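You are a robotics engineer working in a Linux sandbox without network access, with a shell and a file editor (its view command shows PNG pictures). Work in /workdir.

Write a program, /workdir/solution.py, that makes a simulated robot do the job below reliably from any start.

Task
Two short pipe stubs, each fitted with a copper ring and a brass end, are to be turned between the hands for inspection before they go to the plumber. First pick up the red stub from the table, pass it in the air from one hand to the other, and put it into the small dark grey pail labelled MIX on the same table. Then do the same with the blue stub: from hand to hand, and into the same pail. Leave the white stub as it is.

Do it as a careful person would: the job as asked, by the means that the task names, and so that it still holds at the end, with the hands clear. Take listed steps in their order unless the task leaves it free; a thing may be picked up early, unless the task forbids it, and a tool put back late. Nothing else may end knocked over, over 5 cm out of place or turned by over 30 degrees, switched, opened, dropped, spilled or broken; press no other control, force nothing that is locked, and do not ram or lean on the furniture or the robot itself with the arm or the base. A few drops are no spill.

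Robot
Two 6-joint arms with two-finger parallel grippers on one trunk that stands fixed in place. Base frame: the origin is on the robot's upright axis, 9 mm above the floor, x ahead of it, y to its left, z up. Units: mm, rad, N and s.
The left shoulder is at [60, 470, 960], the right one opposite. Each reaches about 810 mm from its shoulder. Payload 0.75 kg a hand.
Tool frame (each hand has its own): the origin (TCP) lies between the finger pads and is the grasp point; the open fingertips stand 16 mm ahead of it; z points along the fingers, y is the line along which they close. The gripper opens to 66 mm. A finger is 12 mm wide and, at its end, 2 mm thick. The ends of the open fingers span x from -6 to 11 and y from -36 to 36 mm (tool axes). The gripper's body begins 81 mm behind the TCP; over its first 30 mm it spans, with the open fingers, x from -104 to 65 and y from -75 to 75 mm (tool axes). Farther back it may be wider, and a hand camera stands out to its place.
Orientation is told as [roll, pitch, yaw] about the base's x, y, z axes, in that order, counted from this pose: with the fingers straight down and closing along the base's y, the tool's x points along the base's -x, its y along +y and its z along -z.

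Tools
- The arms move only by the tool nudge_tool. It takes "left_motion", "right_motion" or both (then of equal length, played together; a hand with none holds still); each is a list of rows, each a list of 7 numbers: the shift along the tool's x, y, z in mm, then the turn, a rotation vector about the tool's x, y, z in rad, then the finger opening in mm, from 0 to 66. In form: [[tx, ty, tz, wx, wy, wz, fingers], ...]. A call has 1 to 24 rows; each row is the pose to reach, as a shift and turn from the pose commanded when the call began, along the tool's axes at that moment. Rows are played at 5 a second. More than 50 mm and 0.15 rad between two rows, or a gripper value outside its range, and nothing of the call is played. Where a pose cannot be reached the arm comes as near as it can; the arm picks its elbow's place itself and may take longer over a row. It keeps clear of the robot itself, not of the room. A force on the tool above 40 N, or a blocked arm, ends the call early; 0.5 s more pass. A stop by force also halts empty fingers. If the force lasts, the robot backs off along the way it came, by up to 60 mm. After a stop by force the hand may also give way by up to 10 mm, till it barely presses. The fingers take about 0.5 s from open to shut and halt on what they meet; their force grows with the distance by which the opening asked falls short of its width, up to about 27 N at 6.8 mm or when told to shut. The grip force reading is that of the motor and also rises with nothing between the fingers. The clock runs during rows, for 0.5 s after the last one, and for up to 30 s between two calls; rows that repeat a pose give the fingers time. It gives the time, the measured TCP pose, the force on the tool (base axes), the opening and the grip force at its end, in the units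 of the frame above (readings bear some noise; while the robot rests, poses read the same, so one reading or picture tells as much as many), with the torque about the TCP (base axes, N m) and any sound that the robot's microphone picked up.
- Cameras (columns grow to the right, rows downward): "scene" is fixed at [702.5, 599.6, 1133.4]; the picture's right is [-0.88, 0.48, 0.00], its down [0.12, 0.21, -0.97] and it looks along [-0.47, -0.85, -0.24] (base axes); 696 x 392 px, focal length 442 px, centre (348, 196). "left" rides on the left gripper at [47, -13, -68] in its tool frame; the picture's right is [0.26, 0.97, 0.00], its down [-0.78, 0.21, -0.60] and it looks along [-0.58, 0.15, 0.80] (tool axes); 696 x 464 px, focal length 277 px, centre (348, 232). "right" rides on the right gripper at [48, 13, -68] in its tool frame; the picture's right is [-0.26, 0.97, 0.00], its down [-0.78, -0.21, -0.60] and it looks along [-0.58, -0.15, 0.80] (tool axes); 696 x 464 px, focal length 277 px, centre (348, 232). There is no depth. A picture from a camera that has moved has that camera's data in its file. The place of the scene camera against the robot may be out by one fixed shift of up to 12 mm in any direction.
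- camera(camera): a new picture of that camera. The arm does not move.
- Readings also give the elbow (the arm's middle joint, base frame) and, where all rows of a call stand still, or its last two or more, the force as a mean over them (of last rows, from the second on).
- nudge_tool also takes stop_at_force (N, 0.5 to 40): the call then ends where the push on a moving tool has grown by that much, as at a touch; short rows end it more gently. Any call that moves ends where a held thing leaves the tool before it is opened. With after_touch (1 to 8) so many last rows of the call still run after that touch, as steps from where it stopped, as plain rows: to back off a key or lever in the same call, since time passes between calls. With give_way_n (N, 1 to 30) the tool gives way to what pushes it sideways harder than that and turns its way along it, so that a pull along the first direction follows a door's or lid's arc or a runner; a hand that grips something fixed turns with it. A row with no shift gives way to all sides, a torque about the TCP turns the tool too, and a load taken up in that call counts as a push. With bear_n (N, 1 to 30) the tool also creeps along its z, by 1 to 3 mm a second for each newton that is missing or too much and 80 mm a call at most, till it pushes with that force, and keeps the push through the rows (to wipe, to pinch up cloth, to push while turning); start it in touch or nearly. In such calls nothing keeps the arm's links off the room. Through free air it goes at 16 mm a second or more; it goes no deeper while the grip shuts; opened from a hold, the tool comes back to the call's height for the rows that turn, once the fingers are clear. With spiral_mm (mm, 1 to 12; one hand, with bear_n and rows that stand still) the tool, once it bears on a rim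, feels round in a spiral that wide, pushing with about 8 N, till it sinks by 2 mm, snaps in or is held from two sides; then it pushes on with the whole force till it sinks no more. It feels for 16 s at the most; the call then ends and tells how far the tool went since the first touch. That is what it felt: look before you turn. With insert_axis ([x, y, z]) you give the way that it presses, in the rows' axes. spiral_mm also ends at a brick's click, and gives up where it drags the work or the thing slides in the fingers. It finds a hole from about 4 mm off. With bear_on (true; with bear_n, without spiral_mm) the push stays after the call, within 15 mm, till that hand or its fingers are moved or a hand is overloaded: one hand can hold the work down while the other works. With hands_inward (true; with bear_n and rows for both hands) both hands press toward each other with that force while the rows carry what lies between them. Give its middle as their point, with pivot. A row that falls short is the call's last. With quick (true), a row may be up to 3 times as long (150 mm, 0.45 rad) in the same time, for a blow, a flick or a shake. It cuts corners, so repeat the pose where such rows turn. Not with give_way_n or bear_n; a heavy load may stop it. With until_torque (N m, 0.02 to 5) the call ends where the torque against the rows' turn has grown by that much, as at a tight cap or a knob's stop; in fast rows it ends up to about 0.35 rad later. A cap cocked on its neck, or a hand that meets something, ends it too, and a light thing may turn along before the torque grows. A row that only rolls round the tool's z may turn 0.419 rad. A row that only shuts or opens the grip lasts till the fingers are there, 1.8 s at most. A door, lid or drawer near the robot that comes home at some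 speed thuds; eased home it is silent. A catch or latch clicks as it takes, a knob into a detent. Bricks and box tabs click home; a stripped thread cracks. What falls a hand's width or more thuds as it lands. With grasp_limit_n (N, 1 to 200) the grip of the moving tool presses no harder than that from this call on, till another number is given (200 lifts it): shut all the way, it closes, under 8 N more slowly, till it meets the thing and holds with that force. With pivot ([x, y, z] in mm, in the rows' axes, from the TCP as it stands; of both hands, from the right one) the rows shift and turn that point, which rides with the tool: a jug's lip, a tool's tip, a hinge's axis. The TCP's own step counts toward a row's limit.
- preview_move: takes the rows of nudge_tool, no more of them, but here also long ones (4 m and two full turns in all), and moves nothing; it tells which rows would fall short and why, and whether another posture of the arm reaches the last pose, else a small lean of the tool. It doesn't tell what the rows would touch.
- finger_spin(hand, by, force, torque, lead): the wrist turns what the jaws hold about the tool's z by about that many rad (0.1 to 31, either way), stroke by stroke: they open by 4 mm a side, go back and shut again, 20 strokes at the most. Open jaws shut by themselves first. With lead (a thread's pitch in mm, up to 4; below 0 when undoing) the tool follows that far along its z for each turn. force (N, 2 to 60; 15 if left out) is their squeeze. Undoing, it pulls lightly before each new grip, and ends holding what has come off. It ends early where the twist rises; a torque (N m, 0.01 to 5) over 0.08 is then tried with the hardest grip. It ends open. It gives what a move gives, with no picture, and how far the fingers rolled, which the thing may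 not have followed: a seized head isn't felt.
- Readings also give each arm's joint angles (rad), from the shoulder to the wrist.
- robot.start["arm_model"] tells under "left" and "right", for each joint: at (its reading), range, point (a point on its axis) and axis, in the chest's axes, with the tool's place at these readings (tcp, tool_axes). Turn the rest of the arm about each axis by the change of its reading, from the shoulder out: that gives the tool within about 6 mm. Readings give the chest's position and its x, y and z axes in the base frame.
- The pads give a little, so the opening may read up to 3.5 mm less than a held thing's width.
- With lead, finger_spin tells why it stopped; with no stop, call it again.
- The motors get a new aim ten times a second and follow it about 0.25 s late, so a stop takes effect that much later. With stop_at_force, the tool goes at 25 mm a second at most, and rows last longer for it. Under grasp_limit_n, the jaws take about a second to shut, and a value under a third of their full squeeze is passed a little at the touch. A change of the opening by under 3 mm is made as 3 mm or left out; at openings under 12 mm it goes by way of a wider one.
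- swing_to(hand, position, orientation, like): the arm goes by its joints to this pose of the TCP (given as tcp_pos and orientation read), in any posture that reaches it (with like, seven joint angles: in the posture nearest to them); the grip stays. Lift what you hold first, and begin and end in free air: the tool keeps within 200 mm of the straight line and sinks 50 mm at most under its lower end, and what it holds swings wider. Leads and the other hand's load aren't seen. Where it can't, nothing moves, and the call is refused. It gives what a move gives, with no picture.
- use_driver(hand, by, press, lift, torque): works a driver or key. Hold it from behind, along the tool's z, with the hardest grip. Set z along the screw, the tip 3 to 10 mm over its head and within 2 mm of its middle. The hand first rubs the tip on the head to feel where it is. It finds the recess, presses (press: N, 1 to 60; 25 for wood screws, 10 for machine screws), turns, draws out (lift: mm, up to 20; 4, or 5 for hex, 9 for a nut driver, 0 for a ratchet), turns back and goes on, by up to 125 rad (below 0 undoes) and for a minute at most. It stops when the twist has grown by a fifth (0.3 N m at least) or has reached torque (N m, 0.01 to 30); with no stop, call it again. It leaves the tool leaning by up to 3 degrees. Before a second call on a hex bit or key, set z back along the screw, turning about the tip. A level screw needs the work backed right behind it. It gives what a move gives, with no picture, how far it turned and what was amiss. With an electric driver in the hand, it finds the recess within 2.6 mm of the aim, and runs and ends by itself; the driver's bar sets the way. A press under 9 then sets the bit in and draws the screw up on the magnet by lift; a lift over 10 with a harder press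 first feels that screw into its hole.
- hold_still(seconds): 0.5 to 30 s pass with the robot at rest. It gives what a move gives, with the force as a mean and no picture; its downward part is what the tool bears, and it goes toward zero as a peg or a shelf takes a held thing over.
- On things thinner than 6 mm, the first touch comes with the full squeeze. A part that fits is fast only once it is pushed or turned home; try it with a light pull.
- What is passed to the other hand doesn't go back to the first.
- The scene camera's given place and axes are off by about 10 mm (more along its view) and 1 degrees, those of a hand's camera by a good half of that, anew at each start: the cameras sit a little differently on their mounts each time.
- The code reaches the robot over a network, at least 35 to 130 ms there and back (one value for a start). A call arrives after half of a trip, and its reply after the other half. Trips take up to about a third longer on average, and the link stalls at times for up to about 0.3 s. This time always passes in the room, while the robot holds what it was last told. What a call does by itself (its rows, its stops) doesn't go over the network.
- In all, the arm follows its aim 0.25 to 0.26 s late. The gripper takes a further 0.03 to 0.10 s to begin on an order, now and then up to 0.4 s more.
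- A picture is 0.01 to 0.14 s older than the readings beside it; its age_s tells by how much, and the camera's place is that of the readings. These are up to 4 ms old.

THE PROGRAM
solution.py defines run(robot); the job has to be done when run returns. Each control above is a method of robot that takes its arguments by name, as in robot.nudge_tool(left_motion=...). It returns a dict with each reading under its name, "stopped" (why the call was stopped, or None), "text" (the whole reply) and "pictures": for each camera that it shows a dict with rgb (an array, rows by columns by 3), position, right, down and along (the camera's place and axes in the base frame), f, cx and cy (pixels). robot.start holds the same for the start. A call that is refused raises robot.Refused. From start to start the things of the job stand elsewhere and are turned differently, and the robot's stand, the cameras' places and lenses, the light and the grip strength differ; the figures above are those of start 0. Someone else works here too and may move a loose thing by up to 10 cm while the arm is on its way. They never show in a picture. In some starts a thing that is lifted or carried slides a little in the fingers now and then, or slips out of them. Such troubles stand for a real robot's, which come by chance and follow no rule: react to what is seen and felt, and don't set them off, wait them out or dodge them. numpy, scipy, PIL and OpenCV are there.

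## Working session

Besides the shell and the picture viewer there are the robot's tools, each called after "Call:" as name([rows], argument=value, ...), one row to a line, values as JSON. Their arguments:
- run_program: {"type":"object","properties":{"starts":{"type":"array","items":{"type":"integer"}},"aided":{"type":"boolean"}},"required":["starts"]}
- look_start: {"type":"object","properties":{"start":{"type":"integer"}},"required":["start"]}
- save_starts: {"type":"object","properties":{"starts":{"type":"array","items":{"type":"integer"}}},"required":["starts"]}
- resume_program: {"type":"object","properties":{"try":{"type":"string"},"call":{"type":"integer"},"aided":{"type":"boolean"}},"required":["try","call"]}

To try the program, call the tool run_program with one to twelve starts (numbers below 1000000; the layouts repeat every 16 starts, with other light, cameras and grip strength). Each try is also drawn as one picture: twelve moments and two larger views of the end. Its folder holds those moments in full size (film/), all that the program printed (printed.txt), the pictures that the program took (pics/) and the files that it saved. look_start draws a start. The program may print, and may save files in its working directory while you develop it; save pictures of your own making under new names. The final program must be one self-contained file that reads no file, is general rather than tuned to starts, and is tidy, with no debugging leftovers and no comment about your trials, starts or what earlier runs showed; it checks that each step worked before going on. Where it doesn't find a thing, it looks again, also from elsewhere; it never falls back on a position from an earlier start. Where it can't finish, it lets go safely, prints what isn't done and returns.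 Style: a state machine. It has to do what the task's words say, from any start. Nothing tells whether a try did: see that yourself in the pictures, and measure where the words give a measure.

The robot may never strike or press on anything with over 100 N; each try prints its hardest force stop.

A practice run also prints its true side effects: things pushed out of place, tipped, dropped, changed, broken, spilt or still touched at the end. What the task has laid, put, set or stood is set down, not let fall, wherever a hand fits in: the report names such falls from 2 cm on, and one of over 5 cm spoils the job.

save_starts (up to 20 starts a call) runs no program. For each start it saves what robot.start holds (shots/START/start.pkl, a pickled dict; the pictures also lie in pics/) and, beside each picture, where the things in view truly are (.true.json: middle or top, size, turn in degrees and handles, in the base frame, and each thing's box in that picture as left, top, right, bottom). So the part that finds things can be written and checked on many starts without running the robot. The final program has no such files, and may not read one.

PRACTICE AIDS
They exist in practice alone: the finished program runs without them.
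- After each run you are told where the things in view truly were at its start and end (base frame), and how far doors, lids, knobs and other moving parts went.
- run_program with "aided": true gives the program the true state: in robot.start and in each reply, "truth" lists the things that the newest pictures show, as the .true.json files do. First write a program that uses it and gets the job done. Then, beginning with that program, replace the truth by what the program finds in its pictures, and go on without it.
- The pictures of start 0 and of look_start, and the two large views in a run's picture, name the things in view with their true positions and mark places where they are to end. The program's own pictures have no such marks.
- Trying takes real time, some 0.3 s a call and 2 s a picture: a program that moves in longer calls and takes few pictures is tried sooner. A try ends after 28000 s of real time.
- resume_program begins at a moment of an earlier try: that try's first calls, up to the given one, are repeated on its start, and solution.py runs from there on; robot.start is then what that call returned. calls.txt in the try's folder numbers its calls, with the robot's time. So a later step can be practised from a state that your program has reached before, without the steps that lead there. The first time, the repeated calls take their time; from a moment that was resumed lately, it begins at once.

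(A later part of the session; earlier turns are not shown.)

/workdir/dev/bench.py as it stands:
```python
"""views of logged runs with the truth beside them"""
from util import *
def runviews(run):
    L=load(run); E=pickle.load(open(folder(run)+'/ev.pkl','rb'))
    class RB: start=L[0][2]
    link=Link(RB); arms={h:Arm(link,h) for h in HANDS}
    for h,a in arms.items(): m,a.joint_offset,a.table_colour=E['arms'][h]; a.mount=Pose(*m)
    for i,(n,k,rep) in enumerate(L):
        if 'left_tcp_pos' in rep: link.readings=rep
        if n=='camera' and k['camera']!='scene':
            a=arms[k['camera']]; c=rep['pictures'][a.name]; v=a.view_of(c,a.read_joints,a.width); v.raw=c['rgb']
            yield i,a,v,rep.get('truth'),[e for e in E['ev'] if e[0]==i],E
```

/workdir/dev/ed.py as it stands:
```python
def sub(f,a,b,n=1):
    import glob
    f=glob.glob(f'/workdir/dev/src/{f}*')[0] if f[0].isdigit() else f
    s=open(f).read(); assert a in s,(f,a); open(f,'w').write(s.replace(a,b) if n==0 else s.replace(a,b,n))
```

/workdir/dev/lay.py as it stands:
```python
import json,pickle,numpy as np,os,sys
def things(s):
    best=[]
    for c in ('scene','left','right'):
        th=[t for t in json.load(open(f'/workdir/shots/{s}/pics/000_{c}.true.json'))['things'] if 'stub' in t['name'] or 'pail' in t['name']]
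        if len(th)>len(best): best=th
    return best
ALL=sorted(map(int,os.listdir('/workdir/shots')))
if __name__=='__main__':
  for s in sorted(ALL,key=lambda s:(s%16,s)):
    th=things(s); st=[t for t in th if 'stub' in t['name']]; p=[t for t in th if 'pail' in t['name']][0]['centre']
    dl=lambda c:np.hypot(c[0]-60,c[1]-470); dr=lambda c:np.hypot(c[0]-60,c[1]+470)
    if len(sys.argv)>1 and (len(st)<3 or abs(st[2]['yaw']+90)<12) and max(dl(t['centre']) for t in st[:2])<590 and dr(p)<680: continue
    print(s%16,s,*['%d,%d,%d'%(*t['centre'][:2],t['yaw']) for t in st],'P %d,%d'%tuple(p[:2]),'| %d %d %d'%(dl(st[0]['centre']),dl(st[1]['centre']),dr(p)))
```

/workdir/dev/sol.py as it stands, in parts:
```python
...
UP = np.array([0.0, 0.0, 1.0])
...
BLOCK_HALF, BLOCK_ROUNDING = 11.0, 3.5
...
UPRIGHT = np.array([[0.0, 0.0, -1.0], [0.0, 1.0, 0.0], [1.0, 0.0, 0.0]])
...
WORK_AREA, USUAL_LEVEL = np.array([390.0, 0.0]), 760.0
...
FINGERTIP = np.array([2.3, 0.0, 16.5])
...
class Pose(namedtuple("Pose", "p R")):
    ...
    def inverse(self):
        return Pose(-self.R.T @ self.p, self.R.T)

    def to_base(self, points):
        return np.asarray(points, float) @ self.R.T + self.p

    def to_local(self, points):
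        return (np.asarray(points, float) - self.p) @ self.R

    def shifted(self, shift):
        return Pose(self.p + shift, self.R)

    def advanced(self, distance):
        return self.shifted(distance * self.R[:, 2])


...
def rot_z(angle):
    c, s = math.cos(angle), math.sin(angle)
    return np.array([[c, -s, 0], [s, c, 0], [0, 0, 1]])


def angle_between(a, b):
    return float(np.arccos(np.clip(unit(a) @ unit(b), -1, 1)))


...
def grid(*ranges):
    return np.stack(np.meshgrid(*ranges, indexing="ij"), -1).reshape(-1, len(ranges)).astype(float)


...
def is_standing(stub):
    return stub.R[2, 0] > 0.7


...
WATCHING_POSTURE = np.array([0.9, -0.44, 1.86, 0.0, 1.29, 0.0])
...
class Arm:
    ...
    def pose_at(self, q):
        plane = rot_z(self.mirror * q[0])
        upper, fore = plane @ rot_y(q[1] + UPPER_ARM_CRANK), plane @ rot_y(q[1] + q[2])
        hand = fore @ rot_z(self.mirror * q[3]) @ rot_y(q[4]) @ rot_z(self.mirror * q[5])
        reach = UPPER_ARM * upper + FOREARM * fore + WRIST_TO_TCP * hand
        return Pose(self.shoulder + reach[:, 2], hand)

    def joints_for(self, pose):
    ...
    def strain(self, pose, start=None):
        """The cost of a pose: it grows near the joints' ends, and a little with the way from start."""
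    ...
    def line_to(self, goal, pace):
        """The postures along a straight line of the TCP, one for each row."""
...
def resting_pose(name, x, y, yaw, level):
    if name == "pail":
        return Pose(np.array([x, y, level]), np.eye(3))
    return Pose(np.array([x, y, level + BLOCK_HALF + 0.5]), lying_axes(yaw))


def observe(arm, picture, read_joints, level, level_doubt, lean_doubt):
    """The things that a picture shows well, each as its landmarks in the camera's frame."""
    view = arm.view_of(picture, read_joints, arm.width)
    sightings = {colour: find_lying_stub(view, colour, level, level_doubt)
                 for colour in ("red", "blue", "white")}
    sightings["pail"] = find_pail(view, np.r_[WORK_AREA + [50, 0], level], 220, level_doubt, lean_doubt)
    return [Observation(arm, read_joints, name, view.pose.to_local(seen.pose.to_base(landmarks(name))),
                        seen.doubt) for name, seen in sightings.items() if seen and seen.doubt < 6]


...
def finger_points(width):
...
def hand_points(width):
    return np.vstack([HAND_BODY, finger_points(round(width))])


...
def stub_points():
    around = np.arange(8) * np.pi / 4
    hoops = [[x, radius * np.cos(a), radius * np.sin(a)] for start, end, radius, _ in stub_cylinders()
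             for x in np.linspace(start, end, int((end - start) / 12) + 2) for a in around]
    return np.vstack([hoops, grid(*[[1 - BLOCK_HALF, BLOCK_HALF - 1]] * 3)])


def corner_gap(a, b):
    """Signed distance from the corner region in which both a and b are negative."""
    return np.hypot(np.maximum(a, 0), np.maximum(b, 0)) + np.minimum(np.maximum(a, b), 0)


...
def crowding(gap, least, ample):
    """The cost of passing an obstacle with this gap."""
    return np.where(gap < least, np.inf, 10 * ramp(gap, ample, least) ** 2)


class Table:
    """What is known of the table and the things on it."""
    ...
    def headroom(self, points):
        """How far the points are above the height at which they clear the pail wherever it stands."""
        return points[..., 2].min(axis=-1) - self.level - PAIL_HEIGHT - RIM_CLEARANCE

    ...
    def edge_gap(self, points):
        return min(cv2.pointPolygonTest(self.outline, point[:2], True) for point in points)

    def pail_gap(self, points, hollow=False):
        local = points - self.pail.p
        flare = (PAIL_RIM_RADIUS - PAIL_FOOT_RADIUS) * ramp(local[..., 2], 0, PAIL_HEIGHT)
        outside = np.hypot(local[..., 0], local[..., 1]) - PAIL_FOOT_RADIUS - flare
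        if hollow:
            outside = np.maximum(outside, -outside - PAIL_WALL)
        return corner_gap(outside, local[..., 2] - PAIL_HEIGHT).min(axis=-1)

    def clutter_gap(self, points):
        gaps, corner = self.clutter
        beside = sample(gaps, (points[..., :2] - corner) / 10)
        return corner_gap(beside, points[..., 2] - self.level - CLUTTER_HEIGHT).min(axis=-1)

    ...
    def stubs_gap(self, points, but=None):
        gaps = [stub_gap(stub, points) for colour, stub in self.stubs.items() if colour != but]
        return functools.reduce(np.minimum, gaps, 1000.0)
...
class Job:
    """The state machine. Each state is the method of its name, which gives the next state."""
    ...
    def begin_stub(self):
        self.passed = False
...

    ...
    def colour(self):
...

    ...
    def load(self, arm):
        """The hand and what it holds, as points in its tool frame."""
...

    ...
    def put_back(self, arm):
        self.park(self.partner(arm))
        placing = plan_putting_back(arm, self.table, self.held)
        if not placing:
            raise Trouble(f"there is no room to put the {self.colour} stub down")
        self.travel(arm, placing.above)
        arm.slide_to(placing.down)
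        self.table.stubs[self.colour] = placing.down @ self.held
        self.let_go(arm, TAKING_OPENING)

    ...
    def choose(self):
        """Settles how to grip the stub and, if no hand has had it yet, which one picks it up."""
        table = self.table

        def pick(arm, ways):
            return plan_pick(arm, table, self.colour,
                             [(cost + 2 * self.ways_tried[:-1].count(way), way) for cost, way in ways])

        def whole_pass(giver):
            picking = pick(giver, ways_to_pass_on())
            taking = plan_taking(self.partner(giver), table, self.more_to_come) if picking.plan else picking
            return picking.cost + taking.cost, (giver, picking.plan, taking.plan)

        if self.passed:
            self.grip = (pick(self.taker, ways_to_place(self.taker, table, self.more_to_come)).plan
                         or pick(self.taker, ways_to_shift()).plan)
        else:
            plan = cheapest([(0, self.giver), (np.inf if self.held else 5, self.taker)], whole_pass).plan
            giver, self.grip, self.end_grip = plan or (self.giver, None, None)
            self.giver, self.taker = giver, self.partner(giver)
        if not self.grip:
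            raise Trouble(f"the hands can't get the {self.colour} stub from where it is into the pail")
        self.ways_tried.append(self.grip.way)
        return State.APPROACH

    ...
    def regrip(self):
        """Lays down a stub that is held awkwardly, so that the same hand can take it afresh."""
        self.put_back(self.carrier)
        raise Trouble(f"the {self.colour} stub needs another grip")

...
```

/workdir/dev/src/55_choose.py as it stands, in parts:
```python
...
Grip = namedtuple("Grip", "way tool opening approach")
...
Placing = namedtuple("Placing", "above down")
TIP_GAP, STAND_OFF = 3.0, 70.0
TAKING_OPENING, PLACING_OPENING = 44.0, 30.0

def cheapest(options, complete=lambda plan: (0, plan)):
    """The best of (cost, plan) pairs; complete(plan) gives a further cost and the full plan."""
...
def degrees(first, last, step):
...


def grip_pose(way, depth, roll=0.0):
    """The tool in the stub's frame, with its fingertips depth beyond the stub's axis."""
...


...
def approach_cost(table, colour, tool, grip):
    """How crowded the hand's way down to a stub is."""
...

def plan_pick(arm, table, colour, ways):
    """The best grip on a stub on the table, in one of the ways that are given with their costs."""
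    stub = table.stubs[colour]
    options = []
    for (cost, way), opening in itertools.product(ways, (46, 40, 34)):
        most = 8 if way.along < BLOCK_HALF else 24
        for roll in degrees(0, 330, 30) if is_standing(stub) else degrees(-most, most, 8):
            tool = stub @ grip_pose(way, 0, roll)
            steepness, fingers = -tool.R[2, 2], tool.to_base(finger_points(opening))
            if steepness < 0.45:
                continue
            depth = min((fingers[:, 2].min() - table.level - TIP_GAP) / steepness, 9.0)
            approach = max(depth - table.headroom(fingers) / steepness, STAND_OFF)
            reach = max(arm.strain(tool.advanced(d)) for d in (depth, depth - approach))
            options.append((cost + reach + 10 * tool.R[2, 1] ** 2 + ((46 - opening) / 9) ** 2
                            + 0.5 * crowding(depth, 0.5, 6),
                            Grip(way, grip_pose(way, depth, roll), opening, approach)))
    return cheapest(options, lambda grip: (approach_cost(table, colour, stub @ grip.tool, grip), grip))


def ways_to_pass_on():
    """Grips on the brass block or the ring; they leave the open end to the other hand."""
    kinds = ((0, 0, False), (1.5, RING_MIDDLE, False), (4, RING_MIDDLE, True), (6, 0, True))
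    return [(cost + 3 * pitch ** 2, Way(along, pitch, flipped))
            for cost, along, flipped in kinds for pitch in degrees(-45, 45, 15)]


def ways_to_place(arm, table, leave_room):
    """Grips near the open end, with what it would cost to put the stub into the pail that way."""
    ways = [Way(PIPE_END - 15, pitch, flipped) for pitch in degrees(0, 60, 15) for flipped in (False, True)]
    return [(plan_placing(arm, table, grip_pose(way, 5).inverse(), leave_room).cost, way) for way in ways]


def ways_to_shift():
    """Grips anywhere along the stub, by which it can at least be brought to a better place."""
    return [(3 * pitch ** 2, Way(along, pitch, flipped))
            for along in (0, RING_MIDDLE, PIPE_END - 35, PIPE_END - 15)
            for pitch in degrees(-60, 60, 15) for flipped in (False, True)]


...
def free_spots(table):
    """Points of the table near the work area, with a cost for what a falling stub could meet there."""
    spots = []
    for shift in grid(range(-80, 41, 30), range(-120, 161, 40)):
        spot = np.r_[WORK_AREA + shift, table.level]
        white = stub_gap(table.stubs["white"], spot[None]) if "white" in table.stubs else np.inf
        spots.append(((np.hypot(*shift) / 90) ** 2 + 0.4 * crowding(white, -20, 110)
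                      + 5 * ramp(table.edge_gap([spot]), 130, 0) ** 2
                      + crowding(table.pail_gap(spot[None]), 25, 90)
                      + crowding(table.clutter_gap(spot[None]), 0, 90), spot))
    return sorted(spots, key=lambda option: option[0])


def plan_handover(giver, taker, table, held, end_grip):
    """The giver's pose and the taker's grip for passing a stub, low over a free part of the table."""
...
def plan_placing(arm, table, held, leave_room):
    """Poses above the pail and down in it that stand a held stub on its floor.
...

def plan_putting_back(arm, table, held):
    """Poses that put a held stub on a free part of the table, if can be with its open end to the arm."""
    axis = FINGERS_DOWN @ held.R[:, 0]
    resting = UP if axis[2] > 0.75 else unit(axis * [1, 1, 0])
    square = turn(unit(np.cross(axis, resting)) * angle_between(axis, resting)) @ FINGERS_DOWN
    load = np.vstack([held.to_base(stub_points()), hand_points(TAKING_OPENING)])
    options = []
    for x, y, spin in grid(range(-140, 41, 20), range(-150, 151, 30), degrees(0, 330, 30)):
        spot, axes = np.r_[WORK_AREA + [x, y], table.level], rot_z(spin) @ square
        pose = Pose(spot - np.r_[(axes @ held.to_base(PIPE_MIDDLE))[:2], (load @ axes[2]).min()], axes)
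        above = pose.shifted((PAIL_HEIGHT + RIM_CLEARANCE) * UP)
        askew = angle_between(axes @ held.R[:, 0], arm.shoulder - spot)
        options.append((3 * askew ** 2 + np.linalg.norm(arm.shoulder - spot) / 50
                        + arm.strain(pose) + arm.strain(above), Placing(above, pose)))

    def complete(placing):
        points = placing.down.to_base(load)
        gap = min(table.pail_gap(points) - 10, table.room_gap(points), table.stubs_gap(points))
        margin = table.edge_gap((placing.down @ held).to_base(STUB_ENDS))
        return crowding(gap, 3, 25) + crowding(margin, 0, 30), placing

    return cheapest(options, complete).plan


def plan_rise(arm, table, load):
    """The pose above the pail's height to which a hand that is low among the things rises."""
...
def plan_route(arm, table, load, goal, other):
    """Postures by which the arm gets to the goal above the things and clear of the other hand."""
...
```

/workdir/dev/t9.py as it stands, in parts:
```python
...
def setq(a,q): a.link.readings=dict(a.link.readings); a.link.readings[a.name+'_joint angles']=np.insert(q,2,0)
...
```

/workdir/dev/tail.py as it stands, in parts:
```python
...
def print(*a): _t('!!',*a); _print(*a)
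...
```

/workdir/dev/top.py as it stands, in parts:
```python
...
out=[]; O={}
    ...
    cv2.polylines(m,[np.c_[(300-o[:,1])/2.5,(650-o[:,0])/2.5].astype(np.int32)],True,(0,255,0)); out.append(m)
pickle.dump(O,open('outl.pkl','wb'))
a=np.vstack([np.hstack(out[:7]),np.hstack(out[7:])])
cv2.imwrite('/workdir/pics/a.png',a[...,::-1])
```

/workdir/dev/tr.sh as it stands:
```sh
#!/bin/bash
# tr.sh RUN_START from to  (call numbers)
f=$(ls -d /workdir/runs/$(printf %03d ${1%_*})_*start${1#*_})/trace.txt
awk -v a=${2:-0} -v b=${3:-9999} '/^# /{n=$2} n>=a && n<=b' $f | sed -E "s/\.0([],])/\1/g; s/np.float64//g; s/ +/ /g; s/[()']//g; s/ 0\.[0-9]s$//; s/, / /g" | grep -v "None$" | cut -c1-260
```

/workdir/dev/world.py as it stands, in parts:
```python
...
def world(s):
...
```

```bash
cd /workdir/dev; bash tr.sh 12_111 26 44 | cut -c1-170; bash tr.sh 12_108 36 42 | cut -c1-170
```

```text
# 26 left 10 t 59.7 F [-18.8 13.8 -3.1] w 66.0 66.0 
# 27 cam left []
 find_lying_stub red [545.3 65.3 776.4] ax [64.9 76. -2.5] m0.94 d0.7
 find_lying_stub blue [447.3 58.8 779.3] ax [95.7 28.2 -7.3] m0.95 d1.0
# 28 cam right []
 find_pail [ 484.8 -111. 893.5] m1.00 d0.9
# 29 left 9 t 62.8 F [-17.5 13.8 2.4] w 33.9 66.0 
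 slide_to [528.6 81.9 858.4] err [-0.8 -0.7 -1.2] [-0.3 -0.2 0.3]
# 30 cam left []
 find_lying_stub red [544.7 65.7 776.4] ax [65.1 75.8 -2.6] m0.95 d0.6
 find_lying_stub blue [447.1 59.2 777.2] ax [96.1 27.6 3.1] m0.97 d0.5
# 31 cam right []
 find_pail [ 484.9 -111. 893.4] m1.00 d0.9
# 32 left 6 t 65.2 F [-17.8 14.5 2.3] w 33.9 66.0 
 slide_to [535.5 74.2 820. ] err [-1.8 -1.5 -0.5] [-0.3 0.3 -0. ]
# 33 cam left []
 find_lying_stub red [543.8 64.8 776.6] ax [65.4 75.6 -2.9] m0.93 d0.5
 find_lying_stub blue [446.4 58.6 776.8] ax [96.2 27.2 0.8] m0.99 d0.3
# 34 cam right []
 find_pail [ 484.9 -111. 893.3] m1.00 d0.9
# 35 left 5 t 67.3 F [-18.9 16.1 4.7] w 33.9 66.0 
# 36 left 3 t 68.5 F [-8.9 8.2 4.2] w 33.9 66.0 
 slide_to [540.3 67.2 791.4] err [ 1.3 -0.1 0.3] [ 0.3 -0.2 -0.1]
== PICK_UP
# 37 cam left []
 find_held_stub [543.9 64.7 777. ] ax [65.2 75.7 -3.5] m0.96 d0.3 pad [42.2 1.2 4.2] -> [42.3 1.4 3.8] pitch -0 -> -0
# 38 left 2 t 70.1 F [-9.7 7.5 4.3] w 19.5 66.0 
# 39 left 16 t 74.0 F [2.2 -2.3 -9.8] w 19.5 66.0 
 slide_to [512.  96.  937.8] err [-1.2 1.3 -8.4] [-1.  -0.  0.1]
== PRESENT
# 40 cam left []
 find_held_stub [512.5 93.4 917.9] ax [65.6 75.1 -7.2] m0.95 d0.4 pad [42.5 0. 4.1] -> [44.7 0.7 1. ] pitch 0 -> -2
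# 41 cam right []
 find_pail [ 484.7 -111. 893.5] m1.00 d0.9
 plan_handover [413.2 69.1 928.4] [ 35.4 -61.2 70.7] [ 58.2 48.9 146.3 105.9 100.1 -120.7] [ 75.1 61.7 100.2 51.8 108.  74.1]
# 42 left 24 t 80.5 F [17.1 -11 -3] w 19.5 66.0 
# 43 cam left []
 find_held_stub [429.7 42.2 959.1] ax [ 35.4 -60.5 71.3] m0.96 d0.4 pad [44.7 0.7 1. ] -> [44.3 0.6 2. ] pitch -2 -> -2
== TAKE
# 44 right 14 t 84.2 F [-14.7 -12.2 -4.1] w 19.5 66.0 
# 36 left 3 t 67.2 F [-14.6 14.7 3.2] w 34.0 65.9 
 slide_to [510.6 59.4 790.8] err [ 0.1 0.3 -1. ] [-0.2 -0.2 0.4]
== PICK_UP
# 37 cam left []
 find_held_stub [513.5 56. 776.9] ax [67.4 73.8 -3.2] m0.95 d0.2 pad [42.2 1.2 4.2] -> [43.3 1.4 3.4] pitch -0 -> 0
# 38 left 2 t 68.8 F [-18 16.6 4.4] w 19.5 65.9 
# 39 left 16 t 72.5 F [-0.2 1.5 -8.4] w 19.5 65.9 
 slide_to [481.4 59.8 935.2] err [-2.2 0.2 -6.3] [-0.7 0.1 0.1]
== PRESENT
# 40 cam left []
 find_held_stub [481. 56.7 916.9] ax [67. 74.1 -3.5] m0.96 d0.3 pad [43.7 0. 2.2] -> [44.1 0.3 1.6] pitch -0 -> -0
# 41 cam right []
 find_pail [534.6 -90.7 894. ] m1.00 d1.4
 plan_handover [413.2 29.1 927.7] [ 35.4 -61.2 70.7] [ 65.3 57.4 129.9 97.6 100.1 -107.2] [ 69.2 50.8 119.1 56.4 104.2 63.6]
# 42 left 23 t 78.7 F [-14.6 11.9 -0.8] w 19.5 65.9 
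```

```bash
cd /workdir/dev; python3 - <<'E'
from ed import sub
s=open('src/55_choose.py').read()
a=s.index('def plan_pick('); b=s.index('def ways_to_pass_on')
s=s[:a]+'''def plan_pick(arm, table, colour, ways):
    """The best grip on a stub on the table, in one of the ways that are given with their costs.

    To reach far, the hand rolls about the stub; at the last, its lower finger brushes the table.
    """
    stub = table.stubs[colour]
    options = []
    for cost, way in ways:
        most = 8 if way.along < BLOCK_HALF else 40
        for roll in degrees(0, 330, 30) if is_standing(stub) else degrees(-most, most, 4):
            tool = stub @ grip_pose(way, 0, roll)
            if tool.R[2, 2] < -0.45:
                options.append((cost + 10 * tool.R[2, 1] ** 2, (way, roll)))

    def with_depth(aim):
        way, roll = aim
        tool, grips = stub @ grip_pose(way, 0, roll), []
        for opening, (cost, tip_gap) in itertools.product((46, 40, 34, 28), ((0, 3), (4, 1), (8, -1))):
            steepness, fingers = -tool.R[2, 2], tool.to_base(finger_points(opening))
            depth = min((fingers[:, 2].min() - table.level - tip_gap) / steepness, 9.0)
            approach = max(depth - table.headroom(fingers) / steepness, STAND_OFF)
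            reach = max(arm.strain(tool.advanced(d)) for d in (depth, depth - approach))
            grips.append((cost + reach + ((46 - opening) / 9) ** 2 + 0.5 * crowding(depth, 0.5, 6),
                          Grip(way, grip_pose(way, depth, roll), opening, approach)))
        return cheapest(grips, lambda grip: (approach_cost(table, colour, stub @ grip.tool, grip), grip))

    return cheapest([(cost, aim) for cost, aim in options
                     if arm.strain(stub @ grip_pose(aim[0], 0, aim[1])) < np.inf], with_depth)


'''+s[b:]
s=s.replace('''            if tool.R[2, 2] < -0.45:
''','''            if tool.R[2, 2] < -0.45 and arm.strain(tool) < np.inf:
''').replace('''cheapest([(cost, aim) for cost, aim in options
                     if arm.strain(stub @ grip_pose(aim[0], 0, aim[1])) < np.inf], with_depth)''','cheapest(options, with_depth)')
s=s.replace('TIP_GAP, STAND_OFF = 3.0, 70.0\n','''# The cost of laying a stub down again for a better grip.
DETOUR = 60.0
STAND_OFF = 70.0
''').replace('return [(3 * pitch ** 2, Way','return [(DETOUR + 3 * pitch ** 2, Way')
s=s.replace('grid(range(-80, 41, 30), range(-120, 161, 40))','grid(range(-80, 101, 30), range(-160, 161, 40))')
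s=s.replace('grid(range(-140, 41, 20), range(-150, 151, 30), degrees','grid(range(-140, 101, 20), range(-150, 151, 30), degrees')
s=s.replace('''def plan_putting_back(arm, table, held):
    """Poses that put a held stub on a free part of the table, if can be with its open end to the arm."""''','''def plan_putting_back(arm, table, held, next_arm):
    """Poses that put a held stub on a free part of the table, handy for the arm that takes it next."""''')
s=s.replace('''        askew = angle_between(axes @ held.R[:, 0], arm.shoulder - spot)
        options.append((3 * askew ** 2 + np.linalg.norm(arm.shoulder - spot) / 50''','''        toward = next_arm.shoulder - spot
        options.append((3 * angle_between(axes @ held.R[:, 0], toward) ** 2 + np.linalg.norm(toward) / 25''')
open('src/55_choose.py','w').write(s)
sub('60','''            return plan_pick(arm, table, self.colour,
                             [(cost + 2 * self.ways_tried[:-1].count(way), way) for cost, way in ways])
''','''            return plan_pick(arm, table, self.colour, [(cost + 2 * self.ways_tried[:-1].count(way), way)
                                                       for cost, way in ways + ways_to_shift()])
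''')
sub('60','''            return picking.cost + taking.cost, (giver''','''            return picking.cost + min(taking.cost, 4 * DETOUR), (giver''')
sub('60','''            self.grip = (pick(self.taker, ways_to_place(self.taker, table, self.more_to_come)).plan
                         or pick(self.taker, ways_to_shift()).plan)
''','''            self.grip = pick(self.taker, ways_to_place(self.taker, table, self.more_to_come)).plan
''')
sub('60','(np.inf if self.held else 5, self.taker)','(2 * DETOUR if self.held else 5, self.taker)')
sub('60','''"""Settles how to grip the stub and, if no hand has had it yet, which one picks it up."""''','''"""Settles how to grip the stub and, unless it has been passed on, which hand picks it up."""''')
sub('60','''        placing = plan_putting_back(arm, self.table, self.held)
''','''        far_arm = max(self.arms, key=lambda one: np.linalg.norm(one.shoulder - self.table.pail.p))
        placing = plan_putting_back(arm, self.table, self.held, arm if self.passed else far_arm)
''')
sub('60','''"""Lays down a stub that is held awkwardly, so that the same hand can take it afresh."""''','''"""Lays down a stub that can't go on as it is held, so that it can be taken afresh."""''')
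sub('45','np.r_[WORK_AREA + [50, 0], level], 220,','np.r_[WORK_AREA + [50, 0], level], 340,')
E
grep -n TIP_GAP src/*.py; bash build.sh
cat > mc2.py <<'E'
from t9 import *
from lay import things,ALL
rng=np.random.default_rng(int(sys.argv[1])); (L,R),T0=world(0)
stands={}; lays={}
for s in ALL:
    th=things(s); st=[t for t in th if 'stub' in t['name']]; p=[t for t in th if 'pail' in t['name']][0]
    F=Pose(np.r_[st[2]['centre'][:2],0],rot_z(np.radians(st[2]['yaw']+90))); stands[(round(F.p[0]/4),round(F.p[1]/4))]=F
    lays[s%16]=[(F.to_local(t['centre'])*[1,1,0],np.radians(t['yaw']-st[2]['yaw']+90)) for t in (*st,p)]
turned=[F for F in stands.values() if F.R[0,0]<.9]; straight=[F for F in stands.values() if F.R[0,0]>.9]
def make():
    while 1:
        k=rng.random(); F=(turned if k<.7 else straight); F=F[rng.integers(len(F))].shifted(np.r_[rng.normal(0,15,2),0]); lay=lays[rng.integers(16)]
        lev=rng.uniform(750,770); T=Table(lev); yaw=np.arctan2(F.R[1,0],F.R[0,0])
        for n,(c,y) in zip(('red','blue','white'),lay):
            c=F.to_base(c); y=y+yaw+(n!='white')*(rng.normal(0,.3)+np.pi*(rng.random()<.25)); T.stubs[n]=resting_pose(n,c[0]-45.5*np.cos(y),c[1]-45.5*np.sin(y),y,lev-.5)
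        T.pail=Pose(F.to_base(lays[rng.integers(16)][3][0])+lev*UP,np.eye(3))
        d=lambda a,p:np.linalg.norm((a.shoulder-p)[:2])
        if max(d(L,T.stubs[c].to_base([45,0,0])) for c in('red','blue'))>700 or d(R,T.pail.p)>705: continue
        what=rng.choice(['-','-','pail','red','blue']); a=rng.uniform(0,7); m=rng.uniform(45,100)*np.array([np.cos(a),np.sin(a),0])
        if what=='pail': T.pail=T.pail.shifted(m)
        elif what!='-': T.stubs[what]=T.stubs[what].shifted(m)
        T.outline=F.to_base([[-97,-90,0],[500,-90,0],[500,900,0],[-97,900,0]])[:,None,:2].astype(np.float32)
        xs,ys=np.arange(150,800,10),np.arange(-400,600,10); c=F.to_local(grid(xs,ys,[0]))
        g=np.minimum(corner_gap(abs(c[:,0]+27)-90,abs(c[:,1]-487)-135),corner_gap(abs(c[:,0]-340)-90,abs(c[:,1]-360)-160))
        T.clutter=(g.reshape(len(xs),len(ys)).T.astype(np.float32).copy(),np.array([150.,-400]))
        P={c:v.to_base(stub_points()) for c,v in T.stubs.items()}
        if T.edge_gap([T.pail.p])>55 and all(T.pail_gap(p)>12 and T.stubs_gap(p,but=c)>8 and T.edge_gap(p[::9])>5 and T.clutter_gap(p)>3 for c,p in P.items()): return T,what
if __name__=='__main__':
  t00=time.time(); it=0
  while time.time()-t00<float(sys.argv[2]):
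    it+=1; T,what=make()
    j=Job.__new__(Job); j.giver,j.taker=j.arms=[L,R]; j.table=T; j.waiting=['red','blue']; out=[]; t0=time.time(); worst=0
    try:
      j.begin_stub(); n=0
      while j.waiting:
        for a in j.arms: setq(a,WATCHING_POSTURE)
        st=T.stubs[j.colour]; v=st.to_base([45,0,0])-L.shoulder; out.append('%s %d@%d'%(j.colour[0],np.hypot(*v[:2]),np.degrees(angle_between(st.R[:,0],v*[1,1,0]))))
        j.choose(); G,K,g=j.giver,j.taker,j.grip
        ac=approach_cost(T,j.colour,st@g.tool,g); out[-1]+=' %s %d/%d%s o%d c%.0f'%(G.name[0].upper(),g.way.along,np.degrees(g.way.pitch).round(),'F'*g.way.flipped,g.opening,ac)
        assert plan_route(G,T,hand_points(66),(st@g.tool).advanced(-g.approach),K),'route1'
        j.held=held=g.tool.inverse(); load=np.vstack([hand_points(22),held.to_base(stub_points())]); setq(G,G.joints_for(st@g.tool)); top=plan_rise(G,T,load); assert top,'rise'
        G.line_to(top,11); setq(G,G.joints_for(top)); del T.stubs[j.colour]
        eg=j.end_grip; h=eg and plan_handover(G,K,T,held,eg)
        if not h:
            n+=1; assert n<3,'loop'; p=plan_putting_back(G,T,held,max(j.arms,key=lambda a:np.linalg.norm(a.shoulder-T.pail.p))); assert p,'noroom'; T.stubs[j.colour]=p.down@held; out.append('REGRIP'); worst=50; continue
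        assert plan_route(G,T,load,h.giving,K),'route2'; setq(G,G.joints_for(h.giving))
        tp=h.giving@held@h.taking; assert plan_route(K,T,hand_points(66),tp.advanced(-70),G),'route3'; setq(K,K.joints_for(tp.advanced(-70))); K.line_to(tp,11); setq(K,K.joints_for(tp))
        G.line_to(h.giving.advanced(-70),11); setq(G,G.joints_for(h.giving.advanced(-70))); assert plan_route(G,T,hand_points(66),G.pose_at(WATCHING_POSTURE),K),'route4'; setq(G,WATCHING_POSTURE)
        held=h.taking.inverse(); c,p=plan_placing(K,T,held,j.more_to_come); assert p,'placing'; load=np.vstack([hand_points(30),held.to_base(stub_points())])
        assert plan_route(K,T,load,p.above,G),'route5'; setq(K,K.joints_for(p.above)); K.line_to(p.down,11)
        st=p.down@held; out.append('P%.0f'%c); worst=max(worst,c,ac*1.5)
        T.stubs[j.waiting.pop(0)]=Pose(st.to_base([-11,0,0])*[1,1,0]+(T.level+16)*UP,UPRIGHT); j.begin_stub()
    except (Trouble,AssertionError) as e: out.append('FAIL '+str(e)[:20]); worst=99
    if worst>20: print(it,what,T.pail.p[:2].round(),*out,sep=' | ',flush=True)
  print(it,'samples')
E
sed -i 's/O\[int(run.split(._.)\[1\])%16\]/O[int(run.split("_")[1])]/' top.py
python3 - <<'E'
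import sys; sys.path.insert(0,'/workdir/dev')
from t9 import *
for s in (102,116,108,111,1012,0,9,12):
    (L,R),T=world(s)
    for c in ('red','blue'):
        t=time.time(); k,g=plan_pick(L,T,c,ways_to_pass_on()+ways_to_shift()); st=T.stubs.pop(c); tl=st@g.tool
        print(s,c,'%.1f'%k,g.way.along,round(np.degrees(g.way.pitch)),g.way.flipped,g.opening,'roll %.0f'%np.degrees(np.arcsin(tl.R[2,1])),'depth %.1f'%np.hypot(*g.tool.to_base(FINGERTIP)[1:]),'gap %.1f'%(tl.to_base(finger_points(g.opening))[:,2].min()-T.level),L.joints_for(tl),'%.1fs'%(time.time()-t))
E
```

```text
102 red 16.7 42.25 0 False 28 roll -28 depth 1.5 gap 1.0 [ 0.85  1.04  0.87 -0.04  0.74  1.72] 0.1s
102 blue 1.2 0 30 False 46 roll -4 depth 4.2 gap 3.0 [0.84 1.01 0.97 0.59 0.92 1.72] 0.1s
116 red 4.0 0 -30 False 46 roll 8 depth 2.6 gap 3.0 [ 0.76  1.04  0.87  0.47  0.93 -1.37] 0.1s
116 blue 0.3 0 15 False 46 roll -4 depth 5.3 gap 3.0 [0.98 0.96 1.   0.16 0.92 2.37] 0.1s
108 red 5.3 42.25 0 False 40 roll -12 depth 2.4 gap 3.0 [0.74 0.98 0.91 0.04 1.04 1.56] 0.2s
108 blue 0.1 0 0 False 46 roll 4 depth 6.6 gap 3.0 [ 0.8   0.86  1.13 -0.06  1.09 -1.23] 0.1s
111 red 11.6 42.25 0 True 40 roll 16 depth 0.8 gap 3.0 [ 0.7   1.02  0.84  0.04  1.   -1.6 ] 0.2s
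111 blue 0.1 0 0 False 46 roll -4 depth 6.6 gap 3.0 [0.87 0.86 1.14 0.07 1.09 1.12] 0.1s
1012 red 0.2 0 -15 False 46 roll 0 depth 7.3 gap 3.0 [ 0.81  0.73  1.4   0.09  0.79 -0.32] 0.1s
1012 blue 4.0 0 15 False 46 roll -8 depth 3.6 gap 3.0 [ 1.05  0.82  1.24 -0.25  0.83 -2.83] 0.1s
0 red 0.0 0 0 False 46 roll -4 depth 6.6 gap 3.0 [0.82 0.83 1.26 0.   0.98 1.96] 0.1s
0 blue 0.2 0 15 False 46 roll 0 depth 7.1 gap 3.0 [0.92 0.76 1.43 0.25 0.72 2.38] 0.1s
9 red 9.8 42.25 30 True 46 roll 4 depth 2.8 gap 3.0 [ 0.76  0.62  1.75  0.87  0.52 -1.65] 1.0s
9 blue 0.1 0 0 False 46 roll -4 depth 6.6 gap 3.0 [ 1.12  0.85  1.16 -0.05  1.06  2.61] 0.1s
12 red 2.4 42.25 15 False 46 roll 0 depth 5.7 gap 3.0 [0.85 0.56 1.83 0.36 0.54 2.18] 0.3s
12 blue 0.1 0 0 False 46 roll -4 depth 6.6 gap 3.0 [ 1.04  0.65  1.62  0.08  0.93 -0.28] 0.1s
```

```bash
cd /workdir/dev; (OMP_NUM_THREADS=1 timeout 570 python3 mc2.py 1 480 > /tmp/a.txt 2>&1 &) ; OMP_NUM_THREADS=1 timeout 550 python3 mc2.py 2 480 > /tmp/b.txt 2>&1; sleep 20; cat /tmp/a.txt /tmp/b.txt | cut -c1-200
```

```text
61 | red | [ 527. -165.] | r 721@59 | FAIL the hands can't get 
88 samples
42 | red | [ 443. -247.] | r 748@89 R 42/-15 o40 c2 | REGRIP | r 611@125 L 42/30 o46 c0 | REGRIP | r 601@137 L 42/15 o46 c0 | P0 | b 622@70 L 0/-15 o46 c0 | P0
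78 samples
```

Call:
run_program(starts=[102,134,500006,116,500004,1004])

```text
start 102: the program ran to its end; ended at 199 s after 117 calls; force stops 0; side effects: none; picture: runs/016_start102/film.png
truly, at the start (base frame, mm): pipe stub with ring middle [509.0, -31.0, 771.0], turned -132.0 degrees; mixing pail middle [448.0, -244.0, 823.0], turned -13.0 degrees; pipe stub with ring middle [422.0, -15.0, 771.0], turned -111.0 degrees; pipe stub with ring middle [346.0, -153.0, 771.0], turned -132.0 degrees; socket case right catch middle [572.0, 193.0, 817.0], turned to 0.0 degrees (shut 0.0, open 80.0)
truly, at the end (base frame, mm): pipe stub with ring middle [473.0, -250.0, 821.0], turned -43.0 degrees; mixing pail middle [448.0, -244.0, 823.0], turned -13.0 degrees; pipe stub with ring middle [433.0, -226.0, 821.0], turned -43.0 degrees; pipe stub with ring middle [346.0, -153.0, 771.0], turned -132.0 degrees; socket case right catch middle [572.0, 193.0, 817.0], turned to 0.0 degrees (shut 0.0, open 80.0)
truly, parts that move: socket case right catch turns from 0 (shut) to 80 (open) degrees: 0 at the start, 0 to 0 on the way, 0 at the end; socket case lid turns from 0 (shut) to 100 (open) degrees: -0 at the start, -0 to -0 on the way, -0 at the end; marking case lid turns from 0 (shut) to 100 (open) degrees: -0 at the start, -0 to -0 on the way, -0 at the end; socket case left catch turns from 0 (shut) to 80 (open) degrees: 0 at the start, 0 to 0 on the way, 0 at the end; marking case left catch turns from 0 (shut) to 80 (open) degrees: 0 at the start, 0 to 0 on the way, 0 at the end

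start 134: the program ran to its end; ended at 197 s after 115 calls; force stops 0; side effects: none; picture: runs/016_start134/film.png
truly, at the start (base frame, mm): pipe stub with ring middle [509.0, -31.0, 771.0], turned -132.0 degrees; mixing pail middle [448.0, -244.0, 824.0], turned -13.0 degrees; pipe stub with ring middle [422.0, -15.0, 771.0], turned -111.0 degrees; pipe stub with ring middle [346.0, -153.0, 771.0], turned -132.0 degrees; socket case right catch middle [572.0, 193.0, 817.0], turned to 0.0 degrees (shut 0.0, open 80.0)
truly, at the end (base frame, mm): pipe stub with ring middle [477.0, -250.0, 821.0], turned -53.0 degrees; mixing pail middle [448.0, -244.0, 824.0], turned -13.0 degrees; pipe stub with ring middle [430.0, -220.0, 821.0], turned -53.0 degrees; pipe stub with ring middle [346.0, -153.0, 771.0], turned -132.0 degrees; socket case right catch middle [572.0, 193.0, 817.0], turned to 0.0 degrees (shut 0.0, open 80.0)
truly, parts that move: socket case right catch turns from 0 (shut) to 80 (open) degrees: 0 at the start, 0 to 0 on the way, 0 at the end; socket case lid turns from 0 (shut) to 100 (open) degrees: -0 at the start, -0 to -0 on the way, -0 at the end; marking case lid turns from 0 (shut) to 100 (open) degrees: -0 at the start, -0 to -0 on the way, -0 at the end; socket case left catch turns from 0 (shut) to 80 (open) degrees: 0 at the start, 0 to 0 on the way, 0 at the end; marking case left catch turns from 0 (shut) to 80 (open) degrees: 0 at the start, 0 to 0 on the way, 0 at the end

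start 500006: the program ran to its end; ended at 211 s after 121 calls; force stops 0; side effects: none; picture: runs/016_start500006/film.png
truly, at the start (base frame, mm): pipe stub with ring middle [509.0, -31.0, 772.0], turned -132.0 degrees; mixing pail middle [448.0, -244.0, 825.0], turned -13.0 degrees; pipe stub with ring middle [422.0, -15.0, 772.0], turned -111.0 degrees; pipe stub with ring middle [346.0, -153.0, 772.0], turned -132.0 degrees; socket case right catch middle [572.0, 193.0, 819.0], turned to 0.0 degrees (shut 0.0, open 80.0); cotton rag middle [638.0, -370.0, 765.0], its own corners [[614.0, -229.0, 767.0], [499.0, -389.0, 765.0], [660.0, -505.0, 765.0], [775.0, -345.0, 766.0]], 100% lying open
truly, at the end (base frame, mm): pipe stub with ring middle [476.0, -252.0, 823.0], turned -46.0 degrees; mixing pail middle [448.0, -244.0, 825.0], turned -13.0 degrees; pipe stub with ring middle [430.0, -222.0, 823.0], turned -46.0 degrees; pipe stub with ring middle [346.0, -153.0, 772.0], turned -132.0 degrees; socket case right catch middle [572.0, 193.0, 819.0], turned to 0.0 degrees (shut 0.0, open 80.0)
truly, parts that move: socket case right catch turns from 0 (shut) to 80 (open) degrees: 0 at the start, 0 to 0 on the way, 0 at the end; socket case lid turns from 0 (shut) to 100 (open) degrees: -0 at the start, -0 to -0 on the way, -0 at the end; marking case lid turns from 0 (shut) to 100 (open) degrees: -0 at the start, -0 to -0 on the way, -0 at the end; socket case left catch turns from 0 (shut) to 80 (open) degrees: 0 at the start, 0 to 0 on the way, 0 at the end; marking case left catch turns from 0 (shut) to 80 (open) degrees: 0 at the start, 0 to 0 on the way, 0 at the end

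start 116: the program ran to its end; ended at 208 s after 117 calls; force stops 0; side effects: none; picture: runs/016_start116/film.png
truly, at the start (base frame, mm): pipe stub with ring middle [456.0, -70.0, 769.0], turned 73.0 degrees; mixing pail middle [482.0, -220.0, 822.0], turned -130.0 degrees; pipe stub with ring middle [384.0, -12.0, 769.0], turned -95.0 degrees; pipe stub with ring middle [328.0, -139.0, 769.0], turned -130.0 degrees; socket case right catch middle [540.0, 215.0, 815.0], turned to 0.0 degrees (shut 0.0, open 80.0)
truly, at the end (base frame, mm): pipe stub with ring middle [507.0, -229.0, 819.0], turned -127.0 degrees; mixing pail middle [482.0, -220.0, 822.0], turned -130.0 degrees; pipe stub with ring middle [455.0, -209.0, 819.0], turned -127.0 degrees; pipe stub with ring middle [328.0, -139.0, 769.0], turned -130.0 degrees; socket case right catch middle [540.0, 215.0, 815.0], turned to 0.0 degrees (shut 0.0, open 80.0)
truly, parts that move: socket case right catch turns from 0 (shut) to 80 (open) degrees: 0 at the start, 0 to 0 on the way, 0 at the end; marking case lid turns from 0 (shut) to 100 (open) degrees: -0 at the start, -0 to -0 on the way, -0 at the end; socket case lid turns from 0 (shut) to 100 (open) degrees: -0 at the start, -0 to -0 on the way, -0 at the end; socket case left catch turns from 0 (shut) to 80 (open) degrees: 0 at the start, 0 to 0 on the way, 0 at the end; marking case left catch turns from 0 (shut) to 80 (open) degrees: 0 at the start, 0 to 0 on the way, 0 at the end

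start 500004: the program ran to its end; ended at 210 s after 119 calls; force stops 0; side effects: none; picture: runs/016_start500004/film.png
truly, at the start (base frame, mm): pipe stub with ring middle [456.0, -70.0, 770.0], turned 73.0 degrees; mixing pail middle [482.0, -220.0, 822.0], turned -130.0 degrees; pipe stub with ring middle [384.0, -12.0, 770.0], turned -95.0 degrees; pipe stub with ring middle [328.0, -139.0, 770.0], turned -130.0 degrees; socket case right catch middle [540.0, 215.0, 816.0], turned to 0.0 degrees (shut 0.0, open 80.0)
truly, at the end (base frame, mm): pipe stub with ring middle [506.0, -229.0, 820.0], turned -125.0 degrees; mixing pail middle [482.0, -220.0, 822.0], turned -130.0 degrees; pipe stub with ring middle [455.0, -209.0, 820.0], turned -125.0 degrees; pipe stub with ring middle [328.0, -139.0, 770.0], turned -130.0 degrees; socket case right catch middle [540.0, 215.0, 816.0], turned to 0.0 degrees (shut 0.0, open 80.0)
truly, parts that move: socket case right catch turns from 0 (shut) to 80 (open) degrees: 0 at the start, 0 to 0 on the way, 0 at the end; marking case lid turns from 0 (shut) to 100 (open) degrees: -0 at the start, -0 to -0 on the way, -0 at the end; socket case lid turns from 0 (shut) to 100 (open) degrees: -0 at the start, -0 to -0 on the way, -0 at the end; socket case left catch turns from 0 (shut) to 80 (open) degrees: 0 at the start, 0 to 0 on the way, 0 at the end; marking case left catch turns from 0 (shut) to 80 (open) degrees: 0 at the start, 0 to 0 on the way, 0 at the end

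start 1004: the program ran to its end; ended at 201 s after 119 calls; force stops 0; side effects: none; picture: runs/016_start1004/film.png
truly, at the start (base frame, mm): pipe stub with ring middle [509.0, 55.0, 773.0], turned -132.0 degrees; mixing pail middle [534.0, -89.0, 825.0], turned 150.0 degrees; pipe stub with ring middle [431.0, 43.0, 773.0], turned 62.0 degrees; pipe stub with ring middle [345.0, -67.0, 773.0], turned -132.0 degrees
truly, at the end (base frame, mm): pipe stub with ring middle [556.0, -75.0, 823.0], turned 154.0 degrees; mixing pail middle [534.0, -89.0, 825.0], turned 150.0 degrees; pipe stub with ring middle [515.0, -101.0, 823.0], turned 154.0 degrees; pipe stub with ring middle [345.0, -67.0, 773.0], turned -132.0 degrees; socket case right catch middle [571.0, 279.0, 819.0], turned to 0.0 degrees (shut 0.0, open 80.0)
truly, parts that move: socket case right catch turns from 0 (shut) to 80 (open) degrees: 0 at the start, 0 to 0 on the way, 0 at the end; socket case lid turns from 0 (shut) to 100 (open) degrees: -0 at the start, -0 to -0 on the way, -0 at the end; marking case lid turns from 0 (shut) to 100 (open) degrees: -0 at the start, -0 to -0 on the way, -0 at the end; socket case left catch turns from 0 (shut) to 80 (open) degrees: 0 at the start, 0 to 0 on the way, 0 at the end; marking case left catch turns from 0 (shut) to 80 (open) degrees: 0 at the start, 0 to 0 on the way, 0 at the end
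```

Call:
save_starts(starts=[2002,2018,2034,2050,2066,2003,2019,2035,2051,2067,2008,2024,2040,2056,2072,2015,2031,2047,2012,2028])

```text
shots/2002: start.pkl, pics/000_scene.true.json, pics/000_right.true.json, pics/000_left.true.json
shots/2018: start.pkl, pics/000_scene.true.json, pics/000_right.true.json, pics/000_left.true.json
shots/2034: start.pkl, pics/000_scene.true.json, pics/000_right.true.json, pics/000_left.true.json
shots/2050: start.pkl, pics/000_scene.true.json, pics/000_right.true.json, pics/000_left.true.json
shots/2066: start.pkl, pics/000_scene.true.json, pics/000_right.true.json, pics/000_left.true.json
shots/2003: start.pkl, pics/000_scene.true.json, pics/000_right.true.json, pics/000_left.true.json
shots/2019: start.pkl, pics/000_scene.true.json, pics/000_right.true.json, pics/000_left.true.json
shots/2035: start.pkl, pics/000_scene.true.json, pics/000_right.true.json, pics/000_left.true.json
shots/2051: start.pkl, pics/000_scene.true.json, pics/000_right.true.json, pics/000_left.true.json
shots/2067: start.pkl, pics/000_scene.true.json, pics/000_right.true.json, pics/000_left.true.json
shots/2008: start.pkl, pics/000_scene.true.json, pics/000_right.true.json, pics/000_left.true.json
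shots/2024: start.pkl, pics/000_scene.true.json, pics/000_right.true.json, pics/000_left.true.json
shots/2040: start.pkl, pics/000_scene.true.json, pics/000_right.true.json, pics/000_left.true.json
shots/2056: start.pkl, pics/000_scene.true.json, pics/000_right.true.json, pics/000_left.true.json
shots/2072: start.pkl, pics/000_scene.true.json, pics/000_right.true.json, pics/000_left.true.json
shots/2015: start.pkl, pics/000_scene.true.json, pics/000_right.true.json, pics/000_left.true.json
shots/2031: start.pkl, pics/000_scene.true.json, pics/000_right.true.json, pics/000_left.true.json
shots/2047: start.pkl, pics/000_scene.true.json, pics/000_right.true.json, pics/000_left.true.json
shots/2012: start.pkl, pics/000_scene.true.json, pics/000_right.true.json, pics/000_left.true.json
shots/2028: start.pkl, pics/000_scene.true.json, pics/000_right.true.json, pics/000_left.true.json
```

```bash
cd /workdir/dev; python3 lay.py | awk '{k=$1" "substr($5,1,2); n[k]++; if(n[k]==1) l[k]=$0; else m[k]=m[k]" "$2} END{for(k in l) print l[k], "::", m[k]}' | sort -n | grep -E '^(2|3|8|12|15) '; for r in 16_102 16_134 16_500006 16_116; do echo $r; bash tr.sh $r 22 44 | grep -E "plan_pick left|PICK_UP" -A6 | grep -E "plan_pick left|held_stub|left 2 t" | cut -c1-150;  bash tr.sh $r 22 50 | grep -m1 -A2 "== PRESENT" | tail -1 | cut -c50-150; done; python3 - <<'E'
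import re
s=open('top.py').read()
s=s.replace("a=np.vstack([np.hstack(out[:7]),np.hstack(out[7:])])","a=np.hstack(out)").replace("pickle.dump(O,open('outl.pkl','wb'))","O={**pickle.load(open('outl.pkl','rb')),**O}; pickle.dump(O,open('outl.pkl','wb'))")
open('top.py','w').write(s)
E
python3 top.py 16_102 16_134 16_116 16_1004 12_111 16_500004 2>&1 | grep -v -E "Warn|nanmedian"
```

```text
2 114 361,137,-84 306,81,-84 341,-66,-84 P 441,-26 | 448 460 585 ::  1010 2002 2034 2050 2066 500002
2 2 416,92,-84 361,36,-84 396,-111,-84 P 496,-71 | 519 528 591 ::  18 2018
3 19 360,157,113 304,139,-84 339,-8,-84 P 447,9 | 433 411 615 ::  1011 2003 2019 2035 2051
3 3 419,63,113 364,45,-84 398,-103,-84 P 506,-86 | 542 522 588 ::  115 2067 500003
8 2008 506,38,-134 425,18,-140 339,-79,-134 P 531,-97 | 620 580 600 ::  2040
8 24 438,87,-89 395,16,-95 403,-114,-89 P 551,9 | 538 564 685 ::  120
8 8 337,135,-89 294,64,-95 302,-66,-89 P 450,57 | 434 468 655 ::  1000 2024 2056 2072 500008
12 108 509,55,-132 431,43,62 345,-67,-132 P 534,-89 | 611 565 608 ::  1004
12 12 337,99,-87 290,36,107 308,-103,-87 P 457,15 | 463 491 626 ::  124 2012 2028 500012
15 15 409,179,-86 344,106,-119 382,-23,-86 P 490,13 | 454 461 646 ::  111 127 1007 2015 2031 2047 500015
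16_102
 plan_pick left 17.6 42.25 0  [42.2 -0.4 -0.8] 28
 find_held_stub [511.1 -29.9 775.2] ax [66.2 75. -0.6] m0.96 d0.1 pad [42.2 2.2 4.1] -> [43.1 1.8 4.5] pitch -0 -> 1
# 37 left 2 t 72.4 F [-12.1 14.7 3.3] w 19.0 65.9 
4.1] m0.95 d0.2 pad [43.1 0. 4.4] -> [42.2 0.5 3.1] pitch 0 -> 1
16_134
 plan_pick left 17.7 42.25 0  [42.2 -0.4 -0.8] 28
 find_held_stub [511.9 -28.3 774.9] ax [67. 74.2 -2.2] m0.96 d0.3 pad [42.2 2.2 4.1] -> [43.6 1.8 1.8] pitch -0 -> 0
# 37 left 2 t 71.4 F [-11.2 13.8 3.7] w 19.1 66.0 
4.7] m0.97 d0.3 pad [45.7 0. 2.6] -> [45.4 0.4 1.8] pitch -1 -> -0
16_500006
 plan_pick left 17.4 42.25 0  [42.2 -0.4 -0.8] 28
 find_held_stub [512.9 -28.9 775.6] ax [66.4 74.8 -0.3] m0.97 d0.2 pad [42.2 2.2 4.1] -> [41.9 2.2 3.9] pitch -0 -> 2
# 39 left 2 t 77.9 F [-18.1 20.2 3] w 19.2 65.9 
2.2] m0.95 d0.5 pad [42.6 0. 4.3] -> [44.2 0.7 1.6] pitch 0 -> 1
16_116
 plan_pick left 5.1 0 -30  [ 1.5 0.4 -2.5] 40
 find_held_stub [461. -69.8 774.4] ax [-30.1 -95.3 -0.2] m0.92 d0.4 pad [-1.3 -0.3 2.2] -> [-0. 0.2 1.2] pitch -30 -> -28
# 37 left 2 t 76.3 F [-24 21.6 4.7] w 20.9 66.0 
.3 0. ] m0.90 d0.5 pad [1.7 0. 2. ] -> [ 3.2 0. -0.8] pitch -30 -> -27
```

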